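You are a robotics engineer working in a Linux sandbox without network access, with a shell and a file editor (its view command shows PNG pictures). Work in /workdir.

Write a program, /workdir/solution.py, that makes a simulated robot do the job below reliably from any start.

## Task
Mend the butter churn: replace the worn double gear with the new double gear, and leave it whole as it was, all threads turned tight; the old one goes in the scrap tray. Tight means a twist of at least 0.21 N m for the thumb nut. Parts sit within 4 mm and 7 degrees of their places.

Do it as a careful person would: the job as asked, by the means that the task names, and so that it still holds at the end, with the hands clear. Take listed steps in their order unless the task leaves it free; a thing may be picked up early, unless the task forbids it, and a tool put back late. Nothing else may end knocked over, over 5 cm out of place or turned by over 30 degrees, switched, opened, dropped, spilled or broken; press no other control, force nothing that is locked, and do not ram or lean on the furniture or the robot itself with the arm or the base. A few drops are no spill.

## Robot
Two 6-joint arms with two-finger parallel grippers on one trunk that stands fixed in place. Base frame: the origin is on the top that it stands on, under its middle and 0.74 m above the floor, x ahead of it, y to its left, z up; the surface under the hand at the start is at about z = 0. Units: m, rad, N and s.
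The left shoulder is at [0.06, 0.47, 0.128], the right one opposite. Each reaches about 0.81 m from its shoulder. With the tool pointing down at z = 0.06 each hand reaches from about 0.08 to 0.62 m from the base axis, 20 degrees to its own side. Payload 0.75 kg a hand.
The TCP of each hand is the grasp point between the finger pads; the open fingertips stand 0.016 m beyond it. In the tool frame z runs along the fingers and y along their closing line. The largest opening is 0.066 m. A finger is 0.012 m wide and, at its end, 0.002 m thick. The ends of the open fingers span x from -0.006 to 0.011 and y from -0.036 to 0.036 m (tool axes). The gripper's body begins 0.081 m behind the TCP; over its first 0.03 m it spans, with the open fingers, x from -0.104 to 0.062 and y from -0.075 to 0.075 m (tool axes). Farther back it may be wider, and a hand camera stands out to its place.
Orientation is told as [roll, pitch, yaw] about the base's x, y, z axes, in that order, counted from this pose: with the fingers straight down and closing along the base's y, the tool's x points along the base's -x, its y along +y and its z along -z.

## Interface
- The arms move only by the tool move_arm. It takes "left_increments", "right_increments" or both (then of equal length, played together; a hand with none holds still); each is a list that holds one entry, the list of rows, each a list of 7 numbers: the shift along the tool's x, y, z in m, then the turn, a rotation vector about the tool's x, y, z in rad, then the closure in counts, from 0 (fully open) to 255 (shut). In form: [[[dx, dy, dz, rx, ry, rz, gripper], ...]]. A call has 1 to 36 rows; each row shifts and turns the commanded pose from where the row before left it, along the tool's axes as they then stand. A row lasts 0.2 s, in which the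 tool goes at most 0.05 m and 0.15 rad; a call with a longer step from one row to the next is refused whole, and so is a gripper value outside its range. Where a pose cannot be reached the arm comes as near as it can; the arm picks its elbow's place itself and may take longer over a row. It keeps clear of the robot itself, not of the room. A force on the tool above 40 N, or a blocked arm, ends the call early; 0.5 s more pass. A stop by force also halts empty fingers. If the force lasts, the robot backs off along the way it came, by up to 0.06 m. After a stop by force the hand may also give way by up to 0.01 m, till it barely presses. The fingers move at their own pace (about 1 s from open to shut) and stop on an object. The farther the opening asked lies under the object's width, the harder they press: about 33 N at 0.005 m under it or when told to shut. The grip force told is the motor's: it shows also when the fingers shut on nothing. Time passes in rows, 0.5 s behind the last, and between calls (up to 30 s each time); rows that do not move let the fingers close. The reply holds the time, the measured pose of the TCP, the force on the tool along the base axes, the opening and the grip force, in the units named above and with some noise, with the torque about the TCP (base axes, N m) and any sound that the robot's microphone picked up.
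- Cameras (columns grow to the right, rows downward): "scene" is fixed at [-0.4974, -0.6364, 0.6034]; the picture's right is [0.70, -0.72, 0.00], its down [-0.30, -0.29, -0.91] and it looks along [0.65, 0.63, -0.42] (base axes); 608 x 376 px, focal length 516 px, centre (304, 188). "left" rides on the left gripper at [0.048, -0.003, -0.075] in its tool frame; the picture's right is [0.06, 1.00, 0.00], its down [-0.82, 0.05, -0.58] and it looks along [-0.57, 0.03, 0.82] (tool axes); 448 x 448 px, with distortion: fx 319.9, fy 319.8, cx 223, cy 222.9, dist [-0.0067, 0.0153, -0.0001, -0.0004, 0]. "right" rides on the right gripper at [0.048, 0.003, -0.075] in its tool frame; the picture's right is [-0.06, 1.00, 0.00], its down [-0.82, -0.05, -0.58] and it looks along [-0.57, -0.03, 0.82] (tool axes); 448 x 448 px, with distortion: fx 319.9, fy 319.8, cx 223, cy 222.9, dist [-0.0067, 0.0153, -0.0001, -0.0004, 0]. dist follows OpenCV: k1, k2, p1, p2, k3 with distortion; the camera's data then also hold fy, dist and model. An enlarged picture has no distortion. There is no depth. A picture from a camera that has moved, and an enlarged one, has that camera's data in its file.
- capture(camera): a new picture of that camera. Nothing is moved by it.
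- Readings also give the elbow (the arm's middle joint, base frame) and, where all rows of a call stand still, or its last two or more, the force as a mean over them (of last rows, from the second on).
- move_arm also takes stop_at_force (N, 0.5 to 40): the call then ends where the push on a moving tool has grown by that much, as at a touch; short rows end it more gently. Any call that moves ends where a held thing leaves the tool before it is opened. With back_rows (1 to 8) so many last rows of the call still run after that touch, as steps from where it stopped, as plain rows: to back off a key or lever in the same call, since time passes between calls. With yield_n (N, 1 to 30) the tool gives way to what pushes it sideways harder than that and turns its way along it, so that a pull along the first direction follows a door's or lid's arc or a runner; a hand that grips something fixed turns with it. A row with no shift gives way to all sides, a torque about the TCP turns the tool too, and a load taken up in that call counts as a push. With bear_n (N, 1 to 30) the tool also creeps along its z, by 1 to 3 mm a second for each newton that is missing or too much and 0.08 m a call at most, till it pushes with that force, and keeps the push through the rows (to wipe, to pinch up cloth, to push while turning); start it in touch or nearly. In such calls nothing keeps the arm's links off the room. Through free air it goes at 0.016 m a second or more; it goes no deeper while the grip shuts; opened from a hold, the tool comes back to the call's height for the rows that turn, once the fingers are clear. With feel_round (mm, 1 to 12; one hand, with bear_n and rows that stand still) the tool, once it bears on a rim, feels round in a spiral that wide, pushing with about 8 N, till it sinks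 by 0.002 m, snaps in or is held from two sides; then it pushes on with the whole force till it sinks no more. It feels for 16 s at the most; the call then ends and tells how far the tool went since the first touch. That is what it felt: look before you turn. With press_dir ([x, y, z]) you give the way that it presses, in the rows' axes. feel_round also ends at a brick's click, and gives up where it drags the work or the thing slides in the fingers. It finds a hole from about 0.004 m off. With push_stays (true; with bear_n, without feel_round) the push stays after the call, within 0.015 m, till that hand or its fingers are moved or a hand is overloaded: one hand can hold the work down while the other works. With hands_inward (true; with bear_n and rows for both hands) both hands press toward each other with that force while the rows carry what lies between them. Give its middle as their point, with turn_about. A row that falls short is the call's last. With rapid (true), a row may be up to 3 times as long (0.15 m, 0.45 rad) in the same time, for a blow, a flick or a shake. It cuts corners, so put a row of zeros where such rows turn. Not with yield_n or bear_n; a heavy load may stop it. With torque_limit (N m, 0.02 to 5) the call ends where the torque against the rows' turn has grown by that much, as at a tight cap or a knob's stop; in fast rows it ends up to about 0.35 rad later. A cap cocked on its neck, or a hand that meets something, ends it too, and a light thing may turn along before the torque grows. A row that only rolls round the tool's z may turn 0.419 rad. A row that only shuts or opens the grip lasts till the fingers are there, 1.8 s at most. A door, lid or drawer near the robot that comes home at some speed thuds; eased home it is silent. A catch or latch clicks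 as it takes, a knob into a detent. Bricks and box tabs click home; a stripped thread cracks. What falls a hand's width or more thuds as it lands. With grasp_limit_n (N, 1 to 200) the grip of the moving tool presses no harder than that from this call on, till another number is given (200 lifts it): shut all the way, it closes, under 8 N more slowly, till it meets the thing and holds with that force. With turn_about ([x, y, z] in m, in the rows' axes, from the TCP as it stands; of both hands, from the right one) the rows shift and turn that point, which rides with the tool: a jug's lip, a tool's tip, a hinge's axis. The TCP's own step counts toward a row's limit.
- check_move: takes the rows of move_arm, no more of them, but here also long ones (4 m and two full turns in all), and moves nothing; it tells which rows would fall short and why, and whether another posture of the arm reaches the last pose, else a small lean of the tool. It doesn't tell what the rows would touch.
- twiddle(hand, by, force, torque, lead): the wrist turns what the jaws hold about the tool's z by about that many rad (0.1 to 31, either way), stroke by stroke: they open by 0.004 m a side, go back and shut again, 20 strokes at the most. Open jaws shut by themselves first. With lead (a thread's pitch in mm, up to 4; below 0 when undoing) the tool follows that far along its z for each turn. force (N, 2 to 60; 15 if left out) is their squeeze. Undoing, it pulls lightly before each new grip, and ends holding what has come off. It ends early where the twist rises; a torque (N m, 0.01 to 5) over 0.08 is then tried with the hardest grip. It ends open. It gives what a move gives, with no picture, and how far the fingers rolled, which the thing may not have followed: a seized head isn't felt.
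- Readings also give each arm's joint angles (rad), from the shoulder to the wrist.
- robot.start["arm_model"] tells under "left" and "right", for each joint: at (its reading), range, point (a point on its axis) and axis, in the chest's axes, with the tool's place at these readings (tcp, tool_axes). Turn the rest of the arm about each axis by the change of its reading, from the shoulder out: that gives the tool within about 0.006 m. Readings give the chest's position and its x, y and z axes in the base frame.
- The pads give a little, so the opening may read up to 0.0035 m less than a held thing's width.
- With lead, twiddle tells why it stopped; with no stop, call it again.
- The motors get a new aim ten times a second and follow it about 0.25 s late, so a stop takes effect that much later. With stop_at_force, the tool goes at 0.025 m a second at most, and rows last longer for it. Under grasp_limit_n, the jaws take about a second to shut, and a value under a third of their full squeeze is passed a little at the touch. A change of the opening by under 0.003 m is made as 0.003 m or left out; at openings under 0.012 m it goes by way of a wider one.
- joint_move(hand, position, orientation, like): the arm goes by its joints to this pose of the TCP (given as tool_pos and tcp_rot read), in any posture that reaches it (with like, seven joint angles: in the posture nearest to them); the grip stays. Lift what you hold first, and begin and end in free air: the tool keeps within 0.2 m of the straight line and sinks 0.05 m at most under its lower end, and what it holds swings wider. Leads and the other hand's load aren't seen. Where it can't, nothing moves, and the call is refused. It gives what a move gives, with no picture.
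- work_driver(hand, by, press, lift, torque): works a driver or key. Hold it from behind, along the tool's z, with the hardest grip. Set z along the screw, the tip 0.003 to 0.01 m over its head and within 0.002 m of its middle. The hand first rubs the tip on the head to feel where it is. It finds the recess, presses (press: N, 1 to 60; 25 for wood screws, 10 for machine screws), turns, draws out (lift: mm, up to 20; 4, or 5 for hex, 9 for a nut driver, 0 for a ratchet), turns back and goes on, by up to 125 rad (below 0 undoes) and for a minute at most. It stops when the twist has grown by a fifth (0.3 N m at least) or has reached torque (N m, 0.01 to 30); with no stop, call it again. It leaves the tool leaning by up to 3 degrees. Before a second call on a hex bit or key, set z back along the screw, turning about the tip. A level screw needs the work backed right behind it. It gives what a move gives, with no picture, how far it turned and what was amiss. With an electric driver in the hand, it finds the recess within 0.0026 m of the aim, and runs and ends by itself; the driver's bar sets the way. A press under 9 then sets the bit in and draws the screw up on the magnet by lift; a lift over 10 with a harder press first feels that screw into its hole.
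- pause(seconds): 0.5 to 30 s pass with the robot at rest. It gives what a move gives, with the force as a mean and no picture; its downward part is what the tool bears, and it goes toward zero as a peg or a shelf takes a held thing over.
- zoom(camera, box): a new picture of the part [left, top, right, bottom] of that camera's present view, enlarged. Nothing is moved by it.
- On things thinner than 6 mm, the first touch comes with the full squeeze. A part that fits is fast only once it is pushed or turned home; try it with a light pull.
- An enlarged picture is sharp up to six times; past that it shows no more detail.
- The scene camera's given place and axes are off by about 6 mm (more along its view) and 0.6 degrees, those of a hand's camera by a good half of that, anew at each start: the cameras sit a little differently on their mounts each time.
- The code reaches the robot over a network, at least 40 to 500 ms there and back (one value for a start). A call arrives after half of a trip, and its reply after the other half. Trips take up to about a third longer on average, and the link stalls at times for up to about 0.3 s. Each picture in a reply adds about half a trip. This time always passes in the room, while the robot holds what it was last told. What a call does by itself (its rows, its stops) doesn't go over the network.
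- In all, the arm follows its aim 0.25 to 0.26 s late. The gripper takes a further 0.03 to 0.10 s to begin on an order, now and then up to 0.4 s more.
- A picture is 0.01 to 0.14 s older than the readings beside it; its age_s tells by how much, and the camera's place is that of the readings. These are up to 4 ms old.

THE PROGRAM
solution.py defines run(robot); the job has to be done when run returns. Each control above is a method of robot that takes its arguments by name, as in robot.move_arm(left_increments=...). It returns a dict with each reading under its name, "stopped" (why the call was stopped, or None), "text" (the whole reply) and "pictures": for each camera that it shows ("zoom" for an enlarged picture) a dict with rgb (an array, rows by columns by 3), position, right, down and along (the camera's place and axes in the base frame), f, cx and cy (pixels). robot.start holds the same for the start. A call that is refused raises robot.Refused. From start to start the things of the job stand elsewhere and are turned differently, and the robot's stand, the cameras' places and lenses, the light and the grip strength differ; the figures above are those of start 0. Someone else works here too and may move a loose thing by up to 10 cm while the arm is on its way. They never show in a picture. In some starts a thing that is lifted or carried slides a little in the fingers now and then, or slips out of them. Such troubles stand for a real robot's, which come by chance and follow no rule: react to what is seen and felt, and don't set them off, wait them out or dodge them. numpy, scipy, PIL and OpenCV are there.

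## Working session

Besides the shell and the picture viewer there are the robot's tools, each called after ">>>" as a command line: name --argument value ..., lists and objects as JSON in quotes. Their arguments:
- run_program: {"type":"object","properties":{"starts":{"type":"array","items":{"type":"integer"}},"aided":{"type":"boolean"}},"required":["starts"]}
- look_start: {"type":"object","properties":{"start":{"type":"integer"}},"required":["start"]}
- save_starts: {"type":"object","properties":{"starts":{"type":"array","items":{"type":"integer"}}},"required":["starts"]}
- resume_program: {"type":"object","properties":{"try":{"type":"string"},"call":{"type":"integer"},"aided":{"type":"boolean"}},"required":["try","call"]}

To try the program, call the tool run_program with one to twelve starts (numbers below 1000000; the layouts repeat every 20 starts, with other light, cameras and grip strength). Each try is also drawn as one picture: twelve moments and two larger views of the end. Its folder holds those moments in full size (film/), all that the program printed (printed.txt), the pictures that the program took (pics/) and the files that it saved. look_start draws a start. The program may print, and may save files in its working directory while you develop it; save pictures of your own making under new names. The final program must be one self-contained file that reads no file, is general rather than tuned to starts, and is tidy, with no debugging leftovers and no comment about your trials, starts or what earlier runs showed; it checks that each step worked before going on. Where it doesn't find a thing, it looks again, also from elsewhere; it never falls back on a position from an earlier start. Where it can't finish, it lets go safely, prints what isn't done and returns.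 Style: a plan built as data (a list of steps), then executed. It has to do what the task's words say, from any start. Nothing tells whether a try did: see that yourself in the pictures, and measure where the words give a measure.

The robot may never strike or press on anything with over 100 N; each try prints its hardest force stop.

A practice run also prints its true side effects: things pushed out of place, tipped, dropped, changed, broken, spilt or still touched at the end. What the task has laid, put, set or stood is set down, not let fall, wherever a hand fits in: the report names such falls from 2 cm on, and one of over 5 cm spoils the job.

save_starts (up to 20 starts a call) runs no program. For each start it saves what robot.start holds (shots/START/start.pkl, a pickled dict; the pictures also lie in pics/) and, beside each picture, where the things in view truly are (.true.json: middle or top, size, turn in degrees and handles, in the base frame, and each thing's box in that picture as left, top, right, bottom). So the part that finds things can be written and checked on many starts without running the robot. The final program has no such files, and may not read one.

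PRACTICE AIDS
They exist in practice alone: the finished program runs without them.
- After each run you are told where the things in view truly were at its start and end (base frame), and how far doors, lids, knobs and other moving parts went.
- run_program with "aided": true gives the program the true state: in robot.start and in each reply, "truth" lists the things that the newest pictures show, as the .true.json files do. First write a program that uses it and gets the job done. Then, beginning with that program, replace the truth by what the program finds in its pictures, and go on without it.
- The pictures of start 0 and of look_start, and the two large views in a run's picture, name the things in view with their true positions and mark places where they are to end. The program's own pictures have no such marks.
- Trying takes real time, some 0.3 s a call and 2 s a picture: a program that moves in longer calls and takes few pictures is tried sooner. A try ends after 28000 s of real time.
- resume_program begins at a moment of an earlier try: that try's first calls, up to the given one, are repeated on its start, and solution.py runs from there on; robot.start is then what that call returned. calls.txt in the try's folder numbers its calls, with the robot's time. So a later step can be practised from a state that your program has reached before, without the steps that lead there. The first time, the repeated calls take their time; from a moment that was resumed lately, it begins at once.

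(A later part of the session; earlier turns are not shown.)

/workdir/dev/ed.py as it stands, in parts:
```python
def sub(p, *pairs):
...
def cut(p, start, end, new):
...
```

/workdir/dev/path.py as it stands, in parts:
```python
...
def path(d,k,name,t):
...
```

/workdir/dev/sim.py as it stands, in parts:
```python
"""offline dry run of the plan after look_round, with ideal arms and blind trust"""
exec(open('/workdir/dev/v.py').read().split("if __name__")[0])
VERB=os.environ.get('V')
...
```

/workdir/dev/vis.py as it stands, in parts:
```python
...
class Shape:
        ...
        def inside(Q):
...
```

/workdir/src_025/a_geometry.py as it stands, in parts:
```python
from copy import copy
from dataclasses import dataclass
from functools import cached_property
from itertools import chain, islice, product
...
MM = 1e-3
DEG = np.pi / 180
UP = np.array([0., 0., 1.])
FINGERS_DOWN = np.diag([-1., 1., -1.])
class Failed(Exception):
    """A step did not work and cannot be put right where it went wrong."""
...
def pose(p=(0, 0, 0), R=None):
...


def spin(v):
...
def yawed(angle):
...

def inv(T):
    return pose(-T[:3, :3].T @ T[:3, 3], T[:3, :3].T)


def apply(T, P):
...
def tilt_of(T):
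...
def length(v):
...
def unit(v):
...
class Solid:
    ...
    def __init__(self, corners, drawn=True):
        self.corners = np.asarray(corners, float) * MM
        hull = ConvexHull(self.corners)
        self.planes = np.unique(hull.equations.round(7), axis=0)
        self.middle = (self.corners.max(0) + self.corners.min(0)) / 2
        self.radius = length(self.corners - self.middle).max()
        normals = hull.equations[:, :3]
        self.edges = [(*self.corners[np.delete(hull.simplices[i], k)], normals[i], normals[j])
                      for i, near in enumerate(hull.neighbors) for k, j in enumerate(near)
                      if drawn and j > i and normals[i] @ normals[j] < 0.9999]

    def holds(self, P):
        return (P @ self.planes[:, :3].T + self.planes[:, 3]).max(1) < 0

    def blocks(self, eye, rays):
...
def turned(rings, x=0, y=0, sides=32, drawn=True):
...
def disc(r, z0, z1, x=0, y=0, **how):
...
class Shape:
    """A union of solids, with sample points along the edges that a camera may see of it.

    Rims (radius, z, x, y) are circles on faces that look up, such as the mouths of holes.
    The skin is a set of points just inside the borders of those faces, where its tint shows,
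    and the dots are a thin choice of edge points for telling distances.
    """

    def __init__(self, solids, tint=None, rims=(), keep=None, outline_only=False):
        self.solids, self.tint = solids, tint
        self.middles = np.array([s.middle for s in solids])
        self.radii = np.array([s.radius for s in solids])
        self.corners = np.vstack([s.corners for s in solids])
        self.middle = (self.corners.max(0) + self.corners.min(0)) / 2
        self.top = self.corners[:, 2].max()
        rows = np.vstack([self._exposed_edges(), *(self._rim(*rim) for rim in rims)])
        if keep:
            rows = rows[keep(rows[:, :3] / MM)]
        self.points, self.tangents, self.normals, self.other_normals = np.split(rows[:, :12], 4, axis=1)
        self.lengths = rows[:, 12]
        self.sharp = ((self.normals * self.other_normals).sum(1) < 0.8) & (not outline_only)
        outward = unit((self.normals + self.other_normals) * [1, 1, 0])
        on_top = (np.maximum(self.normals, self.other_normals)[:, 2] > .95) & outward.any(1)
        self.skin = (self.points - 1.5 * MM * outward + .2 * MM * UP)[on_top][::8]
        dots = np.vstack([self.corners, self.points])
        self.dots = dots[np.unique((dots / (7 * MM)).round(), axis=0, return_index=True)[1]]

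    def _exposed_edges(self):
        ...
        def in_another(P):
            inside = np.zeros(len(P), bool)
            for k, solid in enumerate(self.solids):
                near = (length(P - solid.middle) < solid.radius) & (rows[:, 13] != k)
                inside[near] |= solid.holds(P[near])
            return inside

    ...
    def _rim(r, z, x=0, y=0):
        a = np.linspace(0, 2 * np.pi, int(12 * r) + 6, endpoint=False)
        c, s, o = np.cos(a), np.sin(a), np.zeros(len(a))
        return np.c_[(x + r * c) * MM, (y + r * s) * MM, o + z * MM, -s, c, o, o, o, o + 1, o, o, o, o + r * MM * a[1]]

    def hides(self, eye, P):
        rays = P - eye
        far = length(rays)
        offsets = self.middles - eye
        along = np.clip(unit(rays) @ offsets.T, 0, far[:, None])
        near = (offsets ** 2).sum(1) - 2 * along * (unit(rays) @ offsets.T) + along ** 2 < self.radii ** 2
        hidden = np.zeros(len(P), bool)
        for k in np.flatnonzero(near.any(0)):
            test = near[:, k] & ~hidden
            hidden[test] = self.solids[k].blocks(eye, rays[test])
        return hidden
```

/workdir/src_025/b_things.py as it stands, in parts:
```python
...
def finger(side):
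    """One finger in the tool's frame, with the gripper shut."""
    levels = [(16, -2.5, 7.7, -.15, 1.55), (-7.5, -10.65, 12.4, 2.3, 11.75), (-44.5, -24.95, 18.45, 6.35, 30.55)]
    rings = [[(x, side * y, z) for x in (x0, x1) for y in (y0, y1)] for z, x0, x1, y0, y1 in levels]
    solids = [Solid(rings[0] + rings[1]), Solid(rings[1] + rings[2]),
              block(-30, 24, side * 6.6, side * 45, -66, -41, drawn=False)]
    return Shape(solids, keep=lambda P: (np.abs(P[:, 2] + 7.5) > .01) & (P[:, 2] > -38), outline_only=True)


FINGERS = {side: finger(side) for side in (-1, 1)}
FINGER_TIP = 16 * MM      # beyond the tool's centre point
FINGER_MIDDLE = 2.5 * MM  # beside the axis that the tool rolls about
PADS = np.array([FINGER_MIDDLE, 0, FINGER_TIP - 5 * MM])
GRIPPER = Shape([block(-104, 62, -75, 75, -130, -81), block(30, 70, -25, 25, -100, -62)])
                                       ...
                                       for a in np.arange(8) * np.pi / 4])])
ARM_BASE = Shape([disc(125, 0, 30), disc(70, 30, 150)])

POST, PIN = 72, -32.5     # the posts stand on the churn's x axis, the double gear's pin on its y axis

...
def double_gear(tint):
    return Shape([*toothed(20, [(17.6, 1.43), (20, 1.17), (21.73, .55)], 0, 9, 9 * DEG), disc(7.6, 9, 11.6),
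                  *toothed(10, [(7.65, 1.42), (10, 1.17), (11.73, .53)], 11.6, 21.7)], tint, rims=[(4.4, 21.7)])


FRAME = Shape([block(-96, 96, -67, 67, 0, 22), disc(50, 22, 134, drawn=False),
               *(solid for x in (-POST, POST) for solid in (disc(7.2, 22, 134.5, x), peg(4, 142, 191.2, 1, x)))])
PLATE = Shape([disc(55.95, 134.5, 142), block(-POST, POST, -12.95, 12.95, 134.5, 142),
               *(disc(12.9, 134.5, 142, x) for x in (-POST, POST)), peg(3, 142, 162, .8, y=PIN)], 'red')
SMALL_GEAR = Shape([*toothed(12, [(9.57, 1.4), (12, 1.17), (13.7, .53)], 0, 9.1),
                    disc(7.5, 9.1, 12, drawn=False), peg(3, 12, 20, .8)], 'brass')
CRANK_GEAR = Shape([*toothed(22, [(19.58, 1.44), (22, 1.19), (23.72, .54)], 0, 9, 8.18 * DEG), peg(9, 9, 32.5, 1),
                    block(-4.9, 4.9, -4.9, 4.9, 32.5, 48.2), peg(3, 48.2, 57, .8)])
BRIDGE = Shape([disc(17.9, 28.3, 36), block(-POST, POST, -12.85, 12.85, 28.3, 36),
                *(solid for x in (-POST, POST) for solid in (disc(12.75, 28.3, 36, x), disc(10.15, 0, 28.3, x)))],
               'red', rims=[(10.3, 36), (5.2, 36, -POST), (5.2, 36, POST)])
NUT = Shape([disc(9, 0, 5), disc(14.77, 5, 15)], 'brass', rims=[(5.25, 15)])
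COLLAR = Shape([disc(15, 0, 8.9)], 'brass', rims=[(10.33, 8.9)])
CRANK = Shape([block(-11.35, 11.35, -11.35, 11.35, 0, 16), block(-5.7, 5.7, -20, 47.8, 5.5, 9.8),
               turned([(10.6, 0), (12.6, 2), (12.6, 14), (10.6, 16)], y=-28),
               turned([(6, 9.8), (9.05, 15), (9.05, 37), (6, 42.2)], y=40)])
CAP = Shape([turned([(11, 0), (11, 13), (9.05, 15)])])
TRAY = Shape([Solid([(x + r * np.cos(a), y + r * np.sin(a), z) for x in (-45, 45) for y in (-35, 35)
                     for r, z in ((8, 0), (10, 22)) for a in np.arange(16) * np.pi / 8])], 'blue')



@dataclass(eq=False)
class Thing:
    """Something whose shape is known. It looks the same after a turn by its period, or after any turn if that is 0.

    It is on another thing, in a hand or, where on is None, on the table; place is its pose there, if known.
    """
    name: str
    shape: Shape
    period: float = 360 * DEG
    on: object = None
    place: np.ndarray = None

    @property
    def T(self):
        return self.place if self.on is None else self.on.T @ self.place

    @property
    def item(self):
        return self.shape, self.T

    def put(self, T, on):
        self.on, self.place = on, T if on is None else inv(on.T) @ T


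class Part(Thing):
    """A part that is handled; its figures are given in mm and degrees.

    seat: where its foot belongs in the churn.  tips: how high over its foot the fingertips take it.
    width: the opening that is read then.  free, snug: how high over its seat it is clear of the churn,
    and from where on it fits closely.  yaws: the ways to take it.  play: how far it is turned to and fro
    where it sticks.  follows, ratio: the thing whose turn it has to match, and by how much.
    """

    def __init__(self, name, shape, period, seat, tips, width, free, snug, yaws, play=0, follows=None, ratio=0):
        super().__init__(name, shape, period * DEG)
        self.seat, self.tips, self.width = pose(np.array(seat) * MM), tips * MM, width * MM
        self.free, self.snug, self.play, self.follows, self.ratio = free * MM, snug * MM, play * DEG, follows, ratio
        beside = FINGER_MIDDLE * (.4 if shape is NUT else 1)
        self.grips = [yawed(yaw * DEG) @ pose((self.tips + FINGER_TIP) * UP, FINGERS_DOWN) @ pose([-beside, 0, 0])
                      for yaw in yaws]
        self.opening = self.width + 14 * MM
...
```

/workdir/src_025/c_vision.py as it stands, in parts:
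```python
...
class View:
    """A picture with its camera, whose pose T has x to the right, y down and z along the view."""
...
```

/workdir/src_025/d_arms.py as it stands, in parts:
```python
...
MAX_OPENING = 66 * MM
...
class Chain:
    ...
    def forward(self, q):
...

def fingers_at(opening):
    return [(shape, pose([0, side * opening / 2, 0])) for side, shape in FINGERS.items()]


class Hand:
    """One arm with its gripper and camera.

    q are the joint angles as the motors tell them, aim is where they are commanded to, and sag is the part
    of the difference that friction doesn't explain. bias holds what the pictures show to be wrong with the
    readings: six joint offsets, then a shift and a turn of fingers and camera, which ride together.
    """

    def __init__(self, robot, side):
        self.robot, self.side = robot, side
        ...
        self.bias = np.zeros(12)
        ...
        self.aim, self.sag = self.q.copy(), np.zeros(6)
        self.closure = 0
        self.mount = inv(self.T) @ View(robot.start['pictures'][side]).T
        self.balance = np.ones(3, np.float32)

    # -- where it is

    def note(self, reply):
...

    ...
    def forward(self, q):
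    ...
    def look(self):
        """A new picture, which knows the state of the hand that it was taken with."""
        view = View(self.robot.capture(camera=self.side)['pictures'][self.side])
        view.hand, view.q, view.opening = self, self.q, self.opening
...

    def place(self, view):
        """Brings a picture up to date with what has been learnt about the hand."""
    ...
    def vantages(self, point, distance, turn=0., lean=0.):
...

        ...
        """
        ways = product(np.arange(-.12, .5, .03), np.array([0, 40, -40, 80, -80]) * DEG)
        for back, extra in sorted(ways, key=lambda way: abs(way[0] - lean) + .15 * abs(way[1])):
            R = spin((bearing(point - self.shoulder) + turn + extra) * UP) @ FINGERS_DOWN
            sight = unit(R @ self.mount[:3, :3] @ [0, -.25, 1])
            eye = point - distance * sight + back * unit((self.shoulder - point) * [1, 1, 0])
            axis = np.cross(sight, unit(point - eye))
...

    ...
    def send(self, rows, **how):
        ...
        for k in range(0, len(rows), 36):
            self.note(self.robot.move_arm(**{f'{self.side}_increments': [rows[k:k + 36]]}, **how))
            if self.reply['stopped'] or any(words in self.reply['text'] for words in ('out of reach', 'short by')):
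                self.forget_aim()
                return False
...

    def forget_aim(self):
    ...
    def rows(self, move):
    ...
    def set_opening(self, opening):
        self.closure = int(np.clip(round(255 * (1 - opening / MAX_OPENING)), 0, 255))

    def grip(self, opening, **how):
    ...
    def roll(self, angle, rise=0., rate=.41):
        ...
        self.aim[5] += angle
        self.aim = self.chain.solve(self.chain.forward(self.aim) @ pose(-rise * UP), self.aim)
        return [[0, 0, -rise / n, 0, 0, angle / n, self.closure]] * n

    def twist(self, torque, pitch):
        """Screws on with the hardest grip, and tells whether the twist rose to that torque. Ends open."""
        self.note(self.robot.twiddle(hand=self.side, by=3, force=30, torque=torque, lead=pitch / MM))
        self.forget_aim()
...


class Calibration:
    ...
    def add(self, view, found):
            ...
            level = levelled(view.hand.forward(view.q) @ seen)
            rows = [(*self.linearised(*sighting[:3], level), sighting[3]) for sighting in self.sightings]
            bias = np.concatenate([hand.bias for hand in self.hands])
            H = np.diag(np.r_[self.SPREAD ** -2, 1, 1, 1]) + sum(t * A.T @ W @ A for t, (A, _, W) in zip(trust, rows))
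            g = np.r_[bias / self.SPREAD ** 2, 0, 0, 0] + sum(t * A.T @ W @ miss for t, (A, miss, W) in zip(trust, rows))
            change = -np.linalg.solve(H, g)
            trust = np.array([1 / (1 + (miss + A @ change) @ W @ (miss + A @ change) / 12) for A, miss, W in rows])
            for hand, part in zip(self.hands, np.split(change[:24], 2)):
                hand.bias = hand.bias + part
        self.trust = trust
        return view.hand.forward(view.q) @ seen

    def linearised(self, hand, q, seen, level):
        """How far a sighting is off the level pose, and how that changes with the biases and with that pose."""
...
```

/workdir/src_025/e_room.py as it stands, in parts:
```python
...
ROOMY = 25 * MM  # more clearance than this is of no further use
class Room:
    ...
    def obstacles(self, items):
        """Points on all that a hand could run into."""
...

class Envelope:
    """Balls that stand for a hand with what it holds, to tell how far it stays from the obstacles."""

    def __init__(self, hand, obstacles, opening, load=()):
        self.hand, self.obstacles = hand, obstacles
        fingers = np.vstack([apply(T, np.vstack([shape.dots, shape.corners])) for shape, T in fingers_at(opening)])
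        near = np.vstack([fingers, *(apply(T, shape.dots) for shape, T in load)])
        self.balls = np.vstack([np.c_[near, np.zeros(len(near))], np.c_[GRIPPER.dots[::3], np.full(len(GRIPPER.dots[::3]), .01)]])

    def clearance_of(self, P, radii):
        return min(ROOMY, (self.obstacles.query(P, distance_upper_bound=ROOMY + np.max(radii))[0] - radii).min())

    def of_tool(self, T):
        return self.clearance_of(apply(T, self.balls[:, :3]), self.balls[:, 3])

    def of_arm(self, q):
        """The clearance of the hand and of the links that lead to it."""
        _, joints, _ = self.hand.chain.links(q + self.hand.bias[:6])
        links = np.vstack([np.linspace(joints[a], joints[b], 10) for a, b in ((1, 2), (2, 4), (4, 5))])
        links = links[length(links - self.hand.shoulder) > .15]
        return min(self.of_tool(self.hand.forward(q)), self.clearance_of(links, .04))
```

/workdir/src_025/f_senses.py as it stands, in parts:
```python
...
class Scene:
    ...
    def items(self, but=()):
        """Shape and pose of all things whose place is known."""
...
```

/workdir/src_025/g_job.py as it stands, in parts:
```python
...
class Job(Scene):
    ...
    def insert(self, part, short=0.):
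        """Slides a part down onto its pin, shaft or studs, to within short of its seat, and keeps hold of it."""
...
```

View /workdir/pics/a.png

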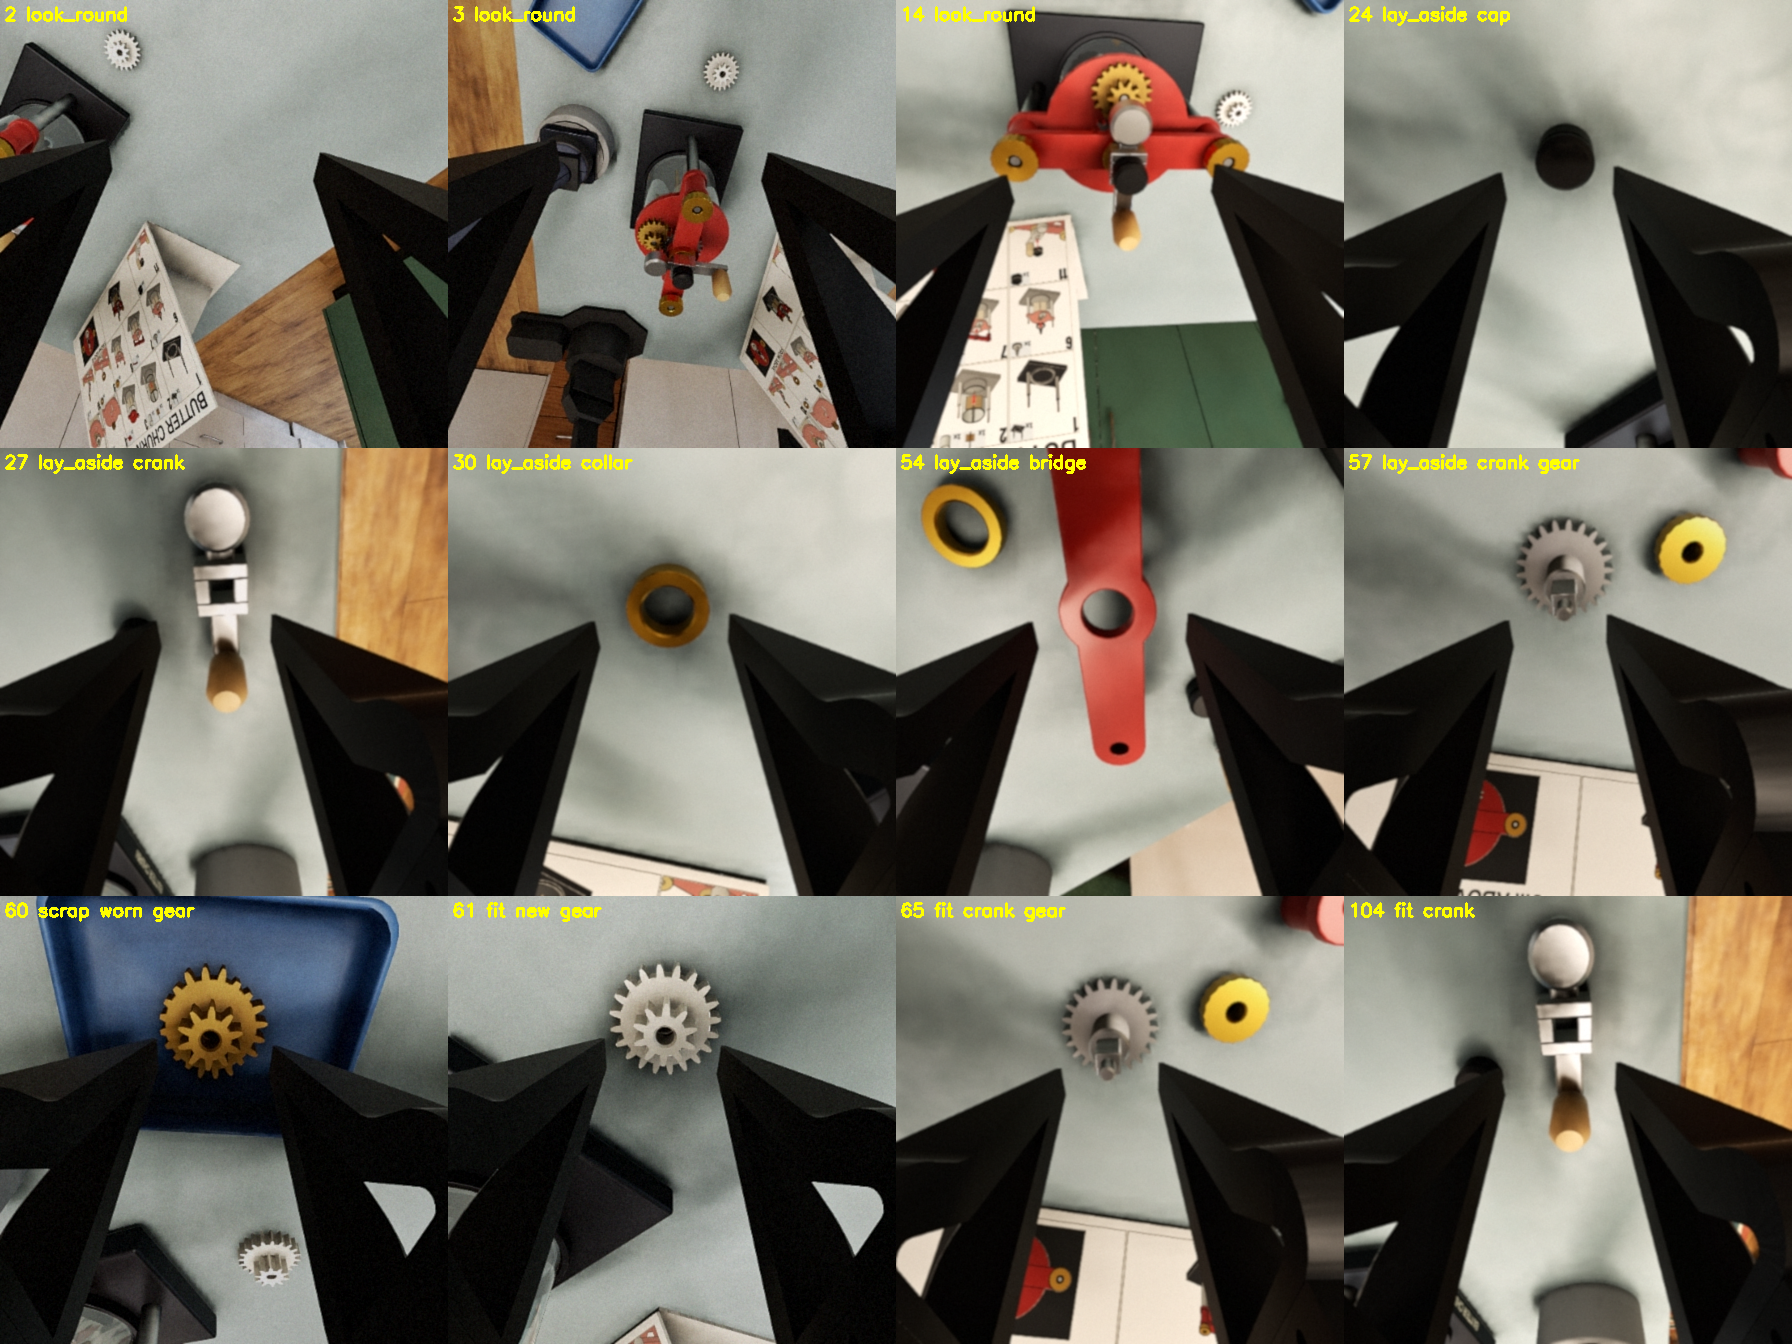

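```bash
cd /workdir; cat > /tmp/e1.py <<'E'
import sys; sys.path.insert(0,'/workdir/dev')
from ed import sub, cut
sub('src/a_geometry.py',
('from dataclasses import dataclass\n','from dataclasses import dataclass, replace\n'),
('from copy import copy\n',''),
('''def inv(T):''','''def backed(tool, distance):
    return tool @ pose(-distance * UP)


def inv(T):'''),
('''    def holds(self, P):
        return (P @ self.planes[:, :3].T + self.planes[:, 3]).max(1) < 0
''','''    def heights(self, P):
        """How far each point lies outside the solid's faces; below zero it is inside."""
        return (P @ self.planes[:, :3].T + self.planes[:, 3]).max(1)
'''),
('solid.holds(P[near])','solid.heights(P[near]) < 0'),
('''    Rims (radius, z, x, y) are circles on faces that look up, such as the mouths of holes.
    The skin is a set of points just inside the borders of those faces, where its tint shows,
    and the dots are a thin choice of edge points for telling distances.
''','''    Rims (radius, z, x, y) are the mouths of holes in its level faces. The skin is a set of points just inside
    the borders of those faces, where its tint shows, and the dots are a thin choice of points for telling distances.
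    A hollow shape hides nothing.
'''),
('''keep=None, outline_only=False):
        self.solids, self.tint = solids, tint
''','''keep=None, outline_only=False, hollow=False):
        self.solids, self.tint, self.hollow = solids, tint, hollow
'''),
('''        self.top = self.corners[:, 2].max()
''','''        self.radius = length(self.corners - self.middle).max()
'''),
('''        on_top = (np.maximum(self.normals, self.other_normals)[:, 2] > .95) & outward.any(1)
        self.skin = (self.points - 1.5 * MM * outward + .2 * MM * UP)[on_top][::8]
''','''        facing = np.trunc(1.05 * self.normals[:, 2:]) + np.trunc(1.05 * self.other_normals[:, 2:])
        self.skin = (self.points - 1.5 * MM * outward + .2 * MM * UP * facing)[facing.any(1) & outward.any(1)][::8]
'''),
('''        return np.c_[(x + r * c) * MM, (y + r * s) * MM, o + z * MM, -s, c, o, o, o, o + 1, o, o, o, o + r * MM * a[1]]
''','''        points, normal = np.c_[x + r * c, y + r * s, o + z] * MM, UP if z else -UP
        return np.c_[points, -s, c, o, np.tile([*normal, 0, 0, 0, r * MM * a[1]], (len(a), 1))]

    def distance(self, P):
        """About how near the nearest of the points is; below zero it is inside."""
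        return min(solid.heights(np.atleast_2d(P)).min(initial=1) for solid in self.solids)

    def laid(self, R):
        """The pose in which the shape, turned by R, lies on the table with its middle over the origin."""
        return pose(-np.r_[R[:2] @ self.middle, (self.corners @ R[2]).min()], R)
'''),
('for k in np.flatnonzero(near.any(0)):','for k in np.flatnonzero(near.any(0) & (not self.hollow)):'),
)
sub('src/b_things.py',
('levels = [(16, -2.5, 7.7, -.15, 1.55), (-7.5, -10.65, 12.4, 2.3, 11.75), (-44.5, -24.95, 18.45, 6.35, 30.55)]',
 'levels = [(16, -1.9, 8.3, -.15, 1.55), (-7.5, -10.05, 13, 2.3, 11.75), (-44.5, -24.35, 19.05, 6.35, 30.55)]'),
('FINGER_MIDDLE = 2.5 * MM','FINGER_MIDDLE = 3.1 * MM'),
('''POST, PIN = 72, -32.5 ''','''

def fingers_at(opening):
    return [(shape, pose([0, side * opening / 2, 0])) for side, shape in FINGERS.items()]


POST, PIN = 72, -32.5 '''),
('''ARM_BASE = Shape([disc(125, 0, 30), disc(70, 30, 150)])

''','''ARM_BASE = Shape([disc(125, 0, 30), disc(70, 30, 150)])
'''),
('''11.6, 21.7)], tint, rims=[(4.4, 21.7)])''','''11.6, 21.7)],
                 tint, rims=[(4.4, 21.7), (4.4, 0)])'''),
('disc(50, 22, 134, drawn=False),','turned([(50, z) for z in range(22, 135, 14)], drawn=False),'),
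("'brass', rims=[(5.25, 15)])","'brass', rims=[(5.25, 15), (5.25, 0)])"),
("rims=[(10.33, 8.9)])","rims=[(10.33, 8.9), (10.33, 0)])"),
("""np.arange(16) * np.pi / 8])], 'blue')


""","""np.arange(16) * np.pi / 8])], 'blue', hollow=True)

"""),
)
cut('src/b_things.py','@dataclass(eq=False)',None,'''@dataclass(eq=False)
class Thing:
    """Something whose shape is known. It looks the same after a turn by its period, or after any turn if that is 0.

    It is on another thing, in a hand or, where on is None, loose. place is its last known pose there, and it is
    missing if it has left that place. Its rests are the turns about x and y that lay it down in other ways.
    """
    name: str
    shape: Shape
    period: float = 360 * DEG
    on: object = None
    place: np.ndarray = None
    rests: tuple = ()
    missing: bool = False

    @property
    def T(self):
        return self.place if self.on is None else self.on.T @ self.place

    @property
    def item(self):
        return self.shape, self.T

    @property
    def middle(self):
        return apply(self.T, self.shape.middle)

    @property
    def upright(self):
        return tilt_of(self.T) < 15 * DEG

    def put(self, T, on):
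        self.on, self.place = on, T if on is None else inv(on.T) @ T

    def ways_to_lie(self):
        """For standing and then for each other rest, the poses that it may have over the origin."""
        for turn in [(0, 0), *self.rests]:
            R = spin(np.r_[turn, 0] * DEG)
            period = self.period if abs(R[2, 2]) > .99 else 2 * np.pi
            yaws = np.arange(0, period, min(12 * DEG, period / 4)) if period else [0]
            yield [yawed(yaw) @ self.shape.laid(R) for yaw in yaws]


@dataclass
class Grip:
    """A way to hold a part: the tool's pose in the part's frame, and the opening that is read then.

    A part can only be fitted from a proper grip; the others serve to pick it up from where it has fallen.
    """
    T: np.ndarray
    width: float
    proper: bool = True

    @property
    def opening(self):
        return self.width + 14 * MM

    @property
    def fit_for_use(self):
        return self.proper and tilt_of(self.T) > 165 * DEG


ANY_WAY = range(0, 360, 30)
MOST_PITCH = 40 * DEG   # how far the tool can lean just over the table


def across(width, z, x=0, y=0, yaws=ANY_WAY):
    """A handle, as its middle, its width and the lines along which the fingers can close on it."""
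    return np.array([x, y, z]) * MM, width * MM, [spin(yaw * DEG * UP)[:, 1] for yaw in yaws]


def endwise(height):
    return height / 2 * MM * UP, height * MM, [UP, -UP]


class Part(Thing):
    """A part that is handled; its figures are given in mm and degrees.

    seat: where its foot belongs in the churn.  free, snug: how high over its seat it is clear of the churn,
    and from where on it fits closely.  tips, width, yaws: how high over its foot the fingertips take it, the opening
    that is read then, and the ways to take it.  handles: where else it can be held.  play: how far it is turned
    to and fro where it sticks.  follows, ratio: the thing whose turn it has to match, and by how much.
    """

    def __init__(self, name, shape, period, seat, free, snug, tips, width, rests, handles,
                 yaws=ANY_WAY, play=0, follows=None, ratio=0):
        super().__init__(name, shape, period * DEG, rests=rests)
        self.seat, self.free, self.snug = pose(np.array(seat) * MM), free * MM, snug * MM
        self.handles, self.play, self.follows, self.ratio = handles, play * DEG, follows, ratio
        tool = pose([0 if shape is NUT else FINGER_MIDDLE, 0, tips * MM + FINGER_TIP], FINGERS_DOWN)
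        self.grips = [Grip(yawed(yaw * DEG) @ tool, width * MM) for yaw in yaws]
        self.grip = self.grips[0]

    def grip_of(self, hand):
        """The grip that was last taken, as that hand has it now."""
        return replace(self.grip, T=inv(self.T) @ hand.T)

    def hover(self, grip):
        """How far the hand draws back from a grip to be clear of the part."""
        return FINGER_TIP - apply(inv(grip.T), self.shape.corners)[:, 2].min() + 15 * MM

    def pinches(self):
        """The grips on its handles in which the fingers keep off the rest of it and off what it lies on."""
        floor = apply(self.T, self.shape.corners)[:, 2].min() + 2 * MM
        for middle, width, lines in self.handles:
            fingers = np.vstack([apply(T, shape.points[::4]) for room in (5 * MM, 16 * MM)
                                 for shape, T in fingers_at(width + room)])
            for line, pitch in product(lines @ self.T[:3, :3].T, np.linspace(-MOST_PITCH, MOST_PITCH, 5)):
                if abs(line[2]) < .4:
                    x = unit(np.cross(UP, line))
                    R = np.c_[x, line, np.cross(x, line)] @ spin([0, pitch, 0])
                    tool = pose(apply(self.T, middle), R) @ pose(-PADS)
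                    too_deep = max(0, floor - apply(tool, fingers)[:, 2].min()) / -R[2, 2]
                    grip = Grip(inv(self.T) @ backed(tool, too_deep), width, proper=False)
                    if too_deep < 5 * MM and self.shape.distance(apply(grip.T, fingers)) > 0:
                        yield grip

    def set_down(self, grip):
        """Its pose over the origin where a hand, facing along x, sets it down as nearly upright as it can."""
        x, y, z = grip.T[2, :3]
        pitch, slope = np.clip(np.arctan2(x, -z), -MOST_PITCH, MOST_PITCH), np.clip(np.arcsin(y), -.17, .17)
        return self.shape.laid(FINGERS_DOWN @ spin([-slope, 0, 0]) @ spin([0, pitch, 0]) @ grip.T[:3, :3].T)


def things_of_the_job():
    """All things by name, with the churn whole and nothing found yet."""
    on_side, upside_down = (0, 90), (0, 180)
    gear = dict(period=36, seat=(0, PIN, 142), free=27, snug=20, tips=14, width=22.2, yaws=range(0, 360, 36),
                rests=[on_side, (0, 128), upside_down], handles=[across(42, 4.5), endwise(21.7)],
                play=10, follows='small gear', ratio=-12 / 20)
    nut = dict(period=0, free=20, snug=13.5, tips=6.5, width=28.6,
               rests=[on_side, upside_down], handles=[across(28.6, 10), endwise(15)])
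    churn = Thing('churn', FRAME)
    fixed = [Thing('plate', PLATE, on=churn, place=pose()),
             Thing('small gear', SMALL_GEAR, 30 * DEG, on=churn, place=pose(142 * MM * UP))]
    fitted = [
        Part('worn gear', double_gear('brass'), **gear),
        Part('crank gear', CRANK_GEAR, period=180, seat=(0, 0, 154), free=17, snug=10, tips=18, width=16.9,
             rests=[(0, 113), (113, 0)], handles=[across(46, 4.5)], play=9, follows='new gear', ratio=-10 / 22),
        Part('bridge', BRIDGE, period=180, seat=(0, 0, 142), free=56, snug=49.5, tips=26, width=35.3, yaws=(0, 180),
             rests=[(75, 0), upside_down], handles=[across(19.5, 7, x, yaws=(90, 270)) for x in (-POST, POST)], play=1),
        Part('first nut', NUT, seat=(-POST, 0, 178), **nut),
        Part('second nut', NUT, seat=(POST, 0, 178), **nut),
        Part('collar', COLLAR, period=0, seat=(0, 0, 178), free=39, snug=9, tips=3.2, width=28.9,
             rests=[on_side], handles=[across(28.9, 4.5), endwise(8.9)]),
        Part('crank', CRANK, period=360, seat=(0, 0, 187), free=30, snug=15.5, tips=3, width=22.4, yaws=(90, 270),
             rests=[on_side, (0, -90), (-159, 0)], play=5, follows='crank gear', ratio=1,
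             handles=[across(17.5, 27, y=40), across(22.4, 8, yaws=(90, 270))]),
        Part('cap', CAP, period=0, seat=(0, 0, 203), free=15, snug=8, tips=4, width=21.1,
             yaws=(60, 90, 120, 240, 270, 300), rests=[on_side, upside_down], handles=[across(21.1, 7.5), endwise(15)])]
    for part in fitted:
        part.on, part.place = churn, part.seat
    loose = [Part('new gear', double_gear(None), **gear), Thing('scrap tray', TRAY, 180 * DEG)]
    return {thing.name: thing for thing in (churn, *fixed, *fitted, *loose)}
''')
sub('src/d_arms.py',
('''def fingers_at(opening):
    return [(shape, pose([0, side * opening / 2, 0])) for side, shape in FINGERS.items()]


''',''),
('''    readings: six joint offsets, then a shift and a turn of fingers and camera, which ride together.
''','''    readings: six joint offsets, then a shift and a turn of fingers and camera, which ride together.
    hold is the width of what the hand carries.
'''),
('''        self.closure = 0
''','''        self.closure, self.hold = 0, 0.
'''),
('''    # -- where it is
''','''    def call(self, control, **arguments):
        try:
            return getattr(self.robot, control)(**arguments)
        except self.robot.Refused as refusal:
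            self.forget_aim()
            raise Failed(f'{control} was refused: {refusal}') from refusal

    # -- where it is
'''),
("View(self.robot.capture(camera=self.side)","View(self.call('capture', camera=self.side)"),
("self.note(self.robot.twiddle(hand=","self.note(self.call('twiddle', hand="),
('''            self.note(self.robot.move_arm(**{f'{self.side}_increments': [rows[k:k + 36]]}, **how))
            if self.reply['stopped'] or any(words in self.reply['text'] for words in ('out of reach', 'short by')):
''','''            self.note(self.call('move_arm', **{f'{self.side}_increments': [rows[k:k + 36]]}, **how))
            text = self.reply['text']
            if self.hold and ('left the tool' in text or self.opening < self.hold / 2):
                self.hold = 0.
                self.forget_aim()
                raise Failed(f'the part slipped out of the {self.side} hand')
            if self.reply['stopped'] or 'out of reach' in text or 'short by' in text:
'''),
('''        self.closure = int(np.clip(round(255 * (1 - opening / MAX_OPENING)), 0, 255))
''','''        self.closure, self.hold = int(np.clip(round(255 * (1 - opening / MAX_OPENING)), 0, 255)), 0.
'''),
('''        ways = product(np.arange(-.12, .5, .03), np.array([0, 40, -40, 80, -80]) * DEG)
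        for back, extra in sorted(ways, key=lambda way: abs(way[0] - lean) + .15 * abs(way[1])):
''','''        ways = product(np.arange(-.12, .5, .03), np.array([0, 40, -40, 80, -80, 130, -130]) * DEG, (0, .05, .1))
        for back, extra, off in sorted(ways, key=lambda way: abs(way[0] - lean) + .15 * abs(way[1]) + 3 * way[2]):
'''),
('eye = point - distance * sight','eye = point - (distance + off) * sight'),
('self.chain.forward(self.aim) @ pose(-rise * UP), self.aim)','backed(self.chain.forward(self.aim), rise), self.aim)'),
('''            rows = [(*self.linearised(*sighting[:3], level), sighting[3]) for sighting in self.sightings]
            bias = np.concatenate([hand.bias for hand in self.hands])
            H = np.diag(np.r_[self.SPREAD ** -2, 1, 1, 1]) + sum(t * A.T @ W @ A for t, (A, _, W) in zip(trust, rows))
            g = np.r_[bias / self.SPREAD ** 2, 0, 0, 0] + sum(t * A.T @ W @ miss for t, (A, miss, W) in zip(trust, rows))
''','''            rows = [(*self.linearised(*sighting[:3], level), sighting[3]) for sighting in self.sightings]
            H = np.diag(np.r_[self.SPREAD ** -2, 1, 1, 1])
            g = np.r_[np.concatenate([hand.bias for hand in self.hands]) / self.SPREAD ** 2, 0, 0, 0]
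            for share, (A, miss, W) in zip(trust, rows):
                H, g = H + share * A.T @ W @ A, g + share * A.T @ W @ miss
'''),
('''        self.trust = trust
''',''),
)
cut('src/e_room.py','class Envelope:',None,'''class Envelope:
    """Tells how far a hand, with what it holds, stays from the obstacles."""

    def __init__(self, hand, obstacles, opening, load=()):
        self.hand, self.obstacles = hand, obstacles
        fingers = [apply(T, np.vstack([shape.dots, shape.corners])) for shape, T in fingers_at(opening)]
        self.dots = np.vstack(fingers + [apply(T, shape.dots) for shape, T in load])

    def of_balls(self, P, radius=0.):
        return min(ROOMY, self.obstacles.query(P, distance_upper_bound=ROOMY + radius)[0].min() - radius)

    def of_tool(self, T):
        near = self.obstacles.data[self.obstacles.query_ball_point(apply(T, GRIPPER.middle), GRIPPER.radius + ROOMY)]
        body = min(GRIPPER.distance(apply(inv(T), near)), apply(T, GRIPPER.corners)[:, 2].min())
        return min(body - 5 * MM, self.of_balls(apply(T, self.dots)))

    def of_arm(self, q):
        """The clearance of the hand and of the links that lead to it."""
        _, joints, _ = self.hand.chain.links(q + self.hand.bias[:6])
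        links = np.vstack([np.linspace(joints[a], joints[b], 10) for a, b in ((1, 2), (2, 4), (4, 5))])
        links = links[length(links - self.hand.shoulder) > .15]
        return min(self.of_tool(self.hand.forward(q)), self.of_balls(links, .04))
''')
E
python3 /tmp/e1.py; grep -n "trust" dev/dev.py; tail -c 300 src/d_arms.py | od -c | tail -3; head -c 100 src/c_vision.py
```

```text
0000420       g   a   p   (   T   ,       l   e   v   e   l   ,       s
0000440   e   l   f   .   p   i   v   o   t   )  \n  \n
0000454
# ---------------------------------------------------------------- pictures

TINTS = dict(red=(4, 16
```

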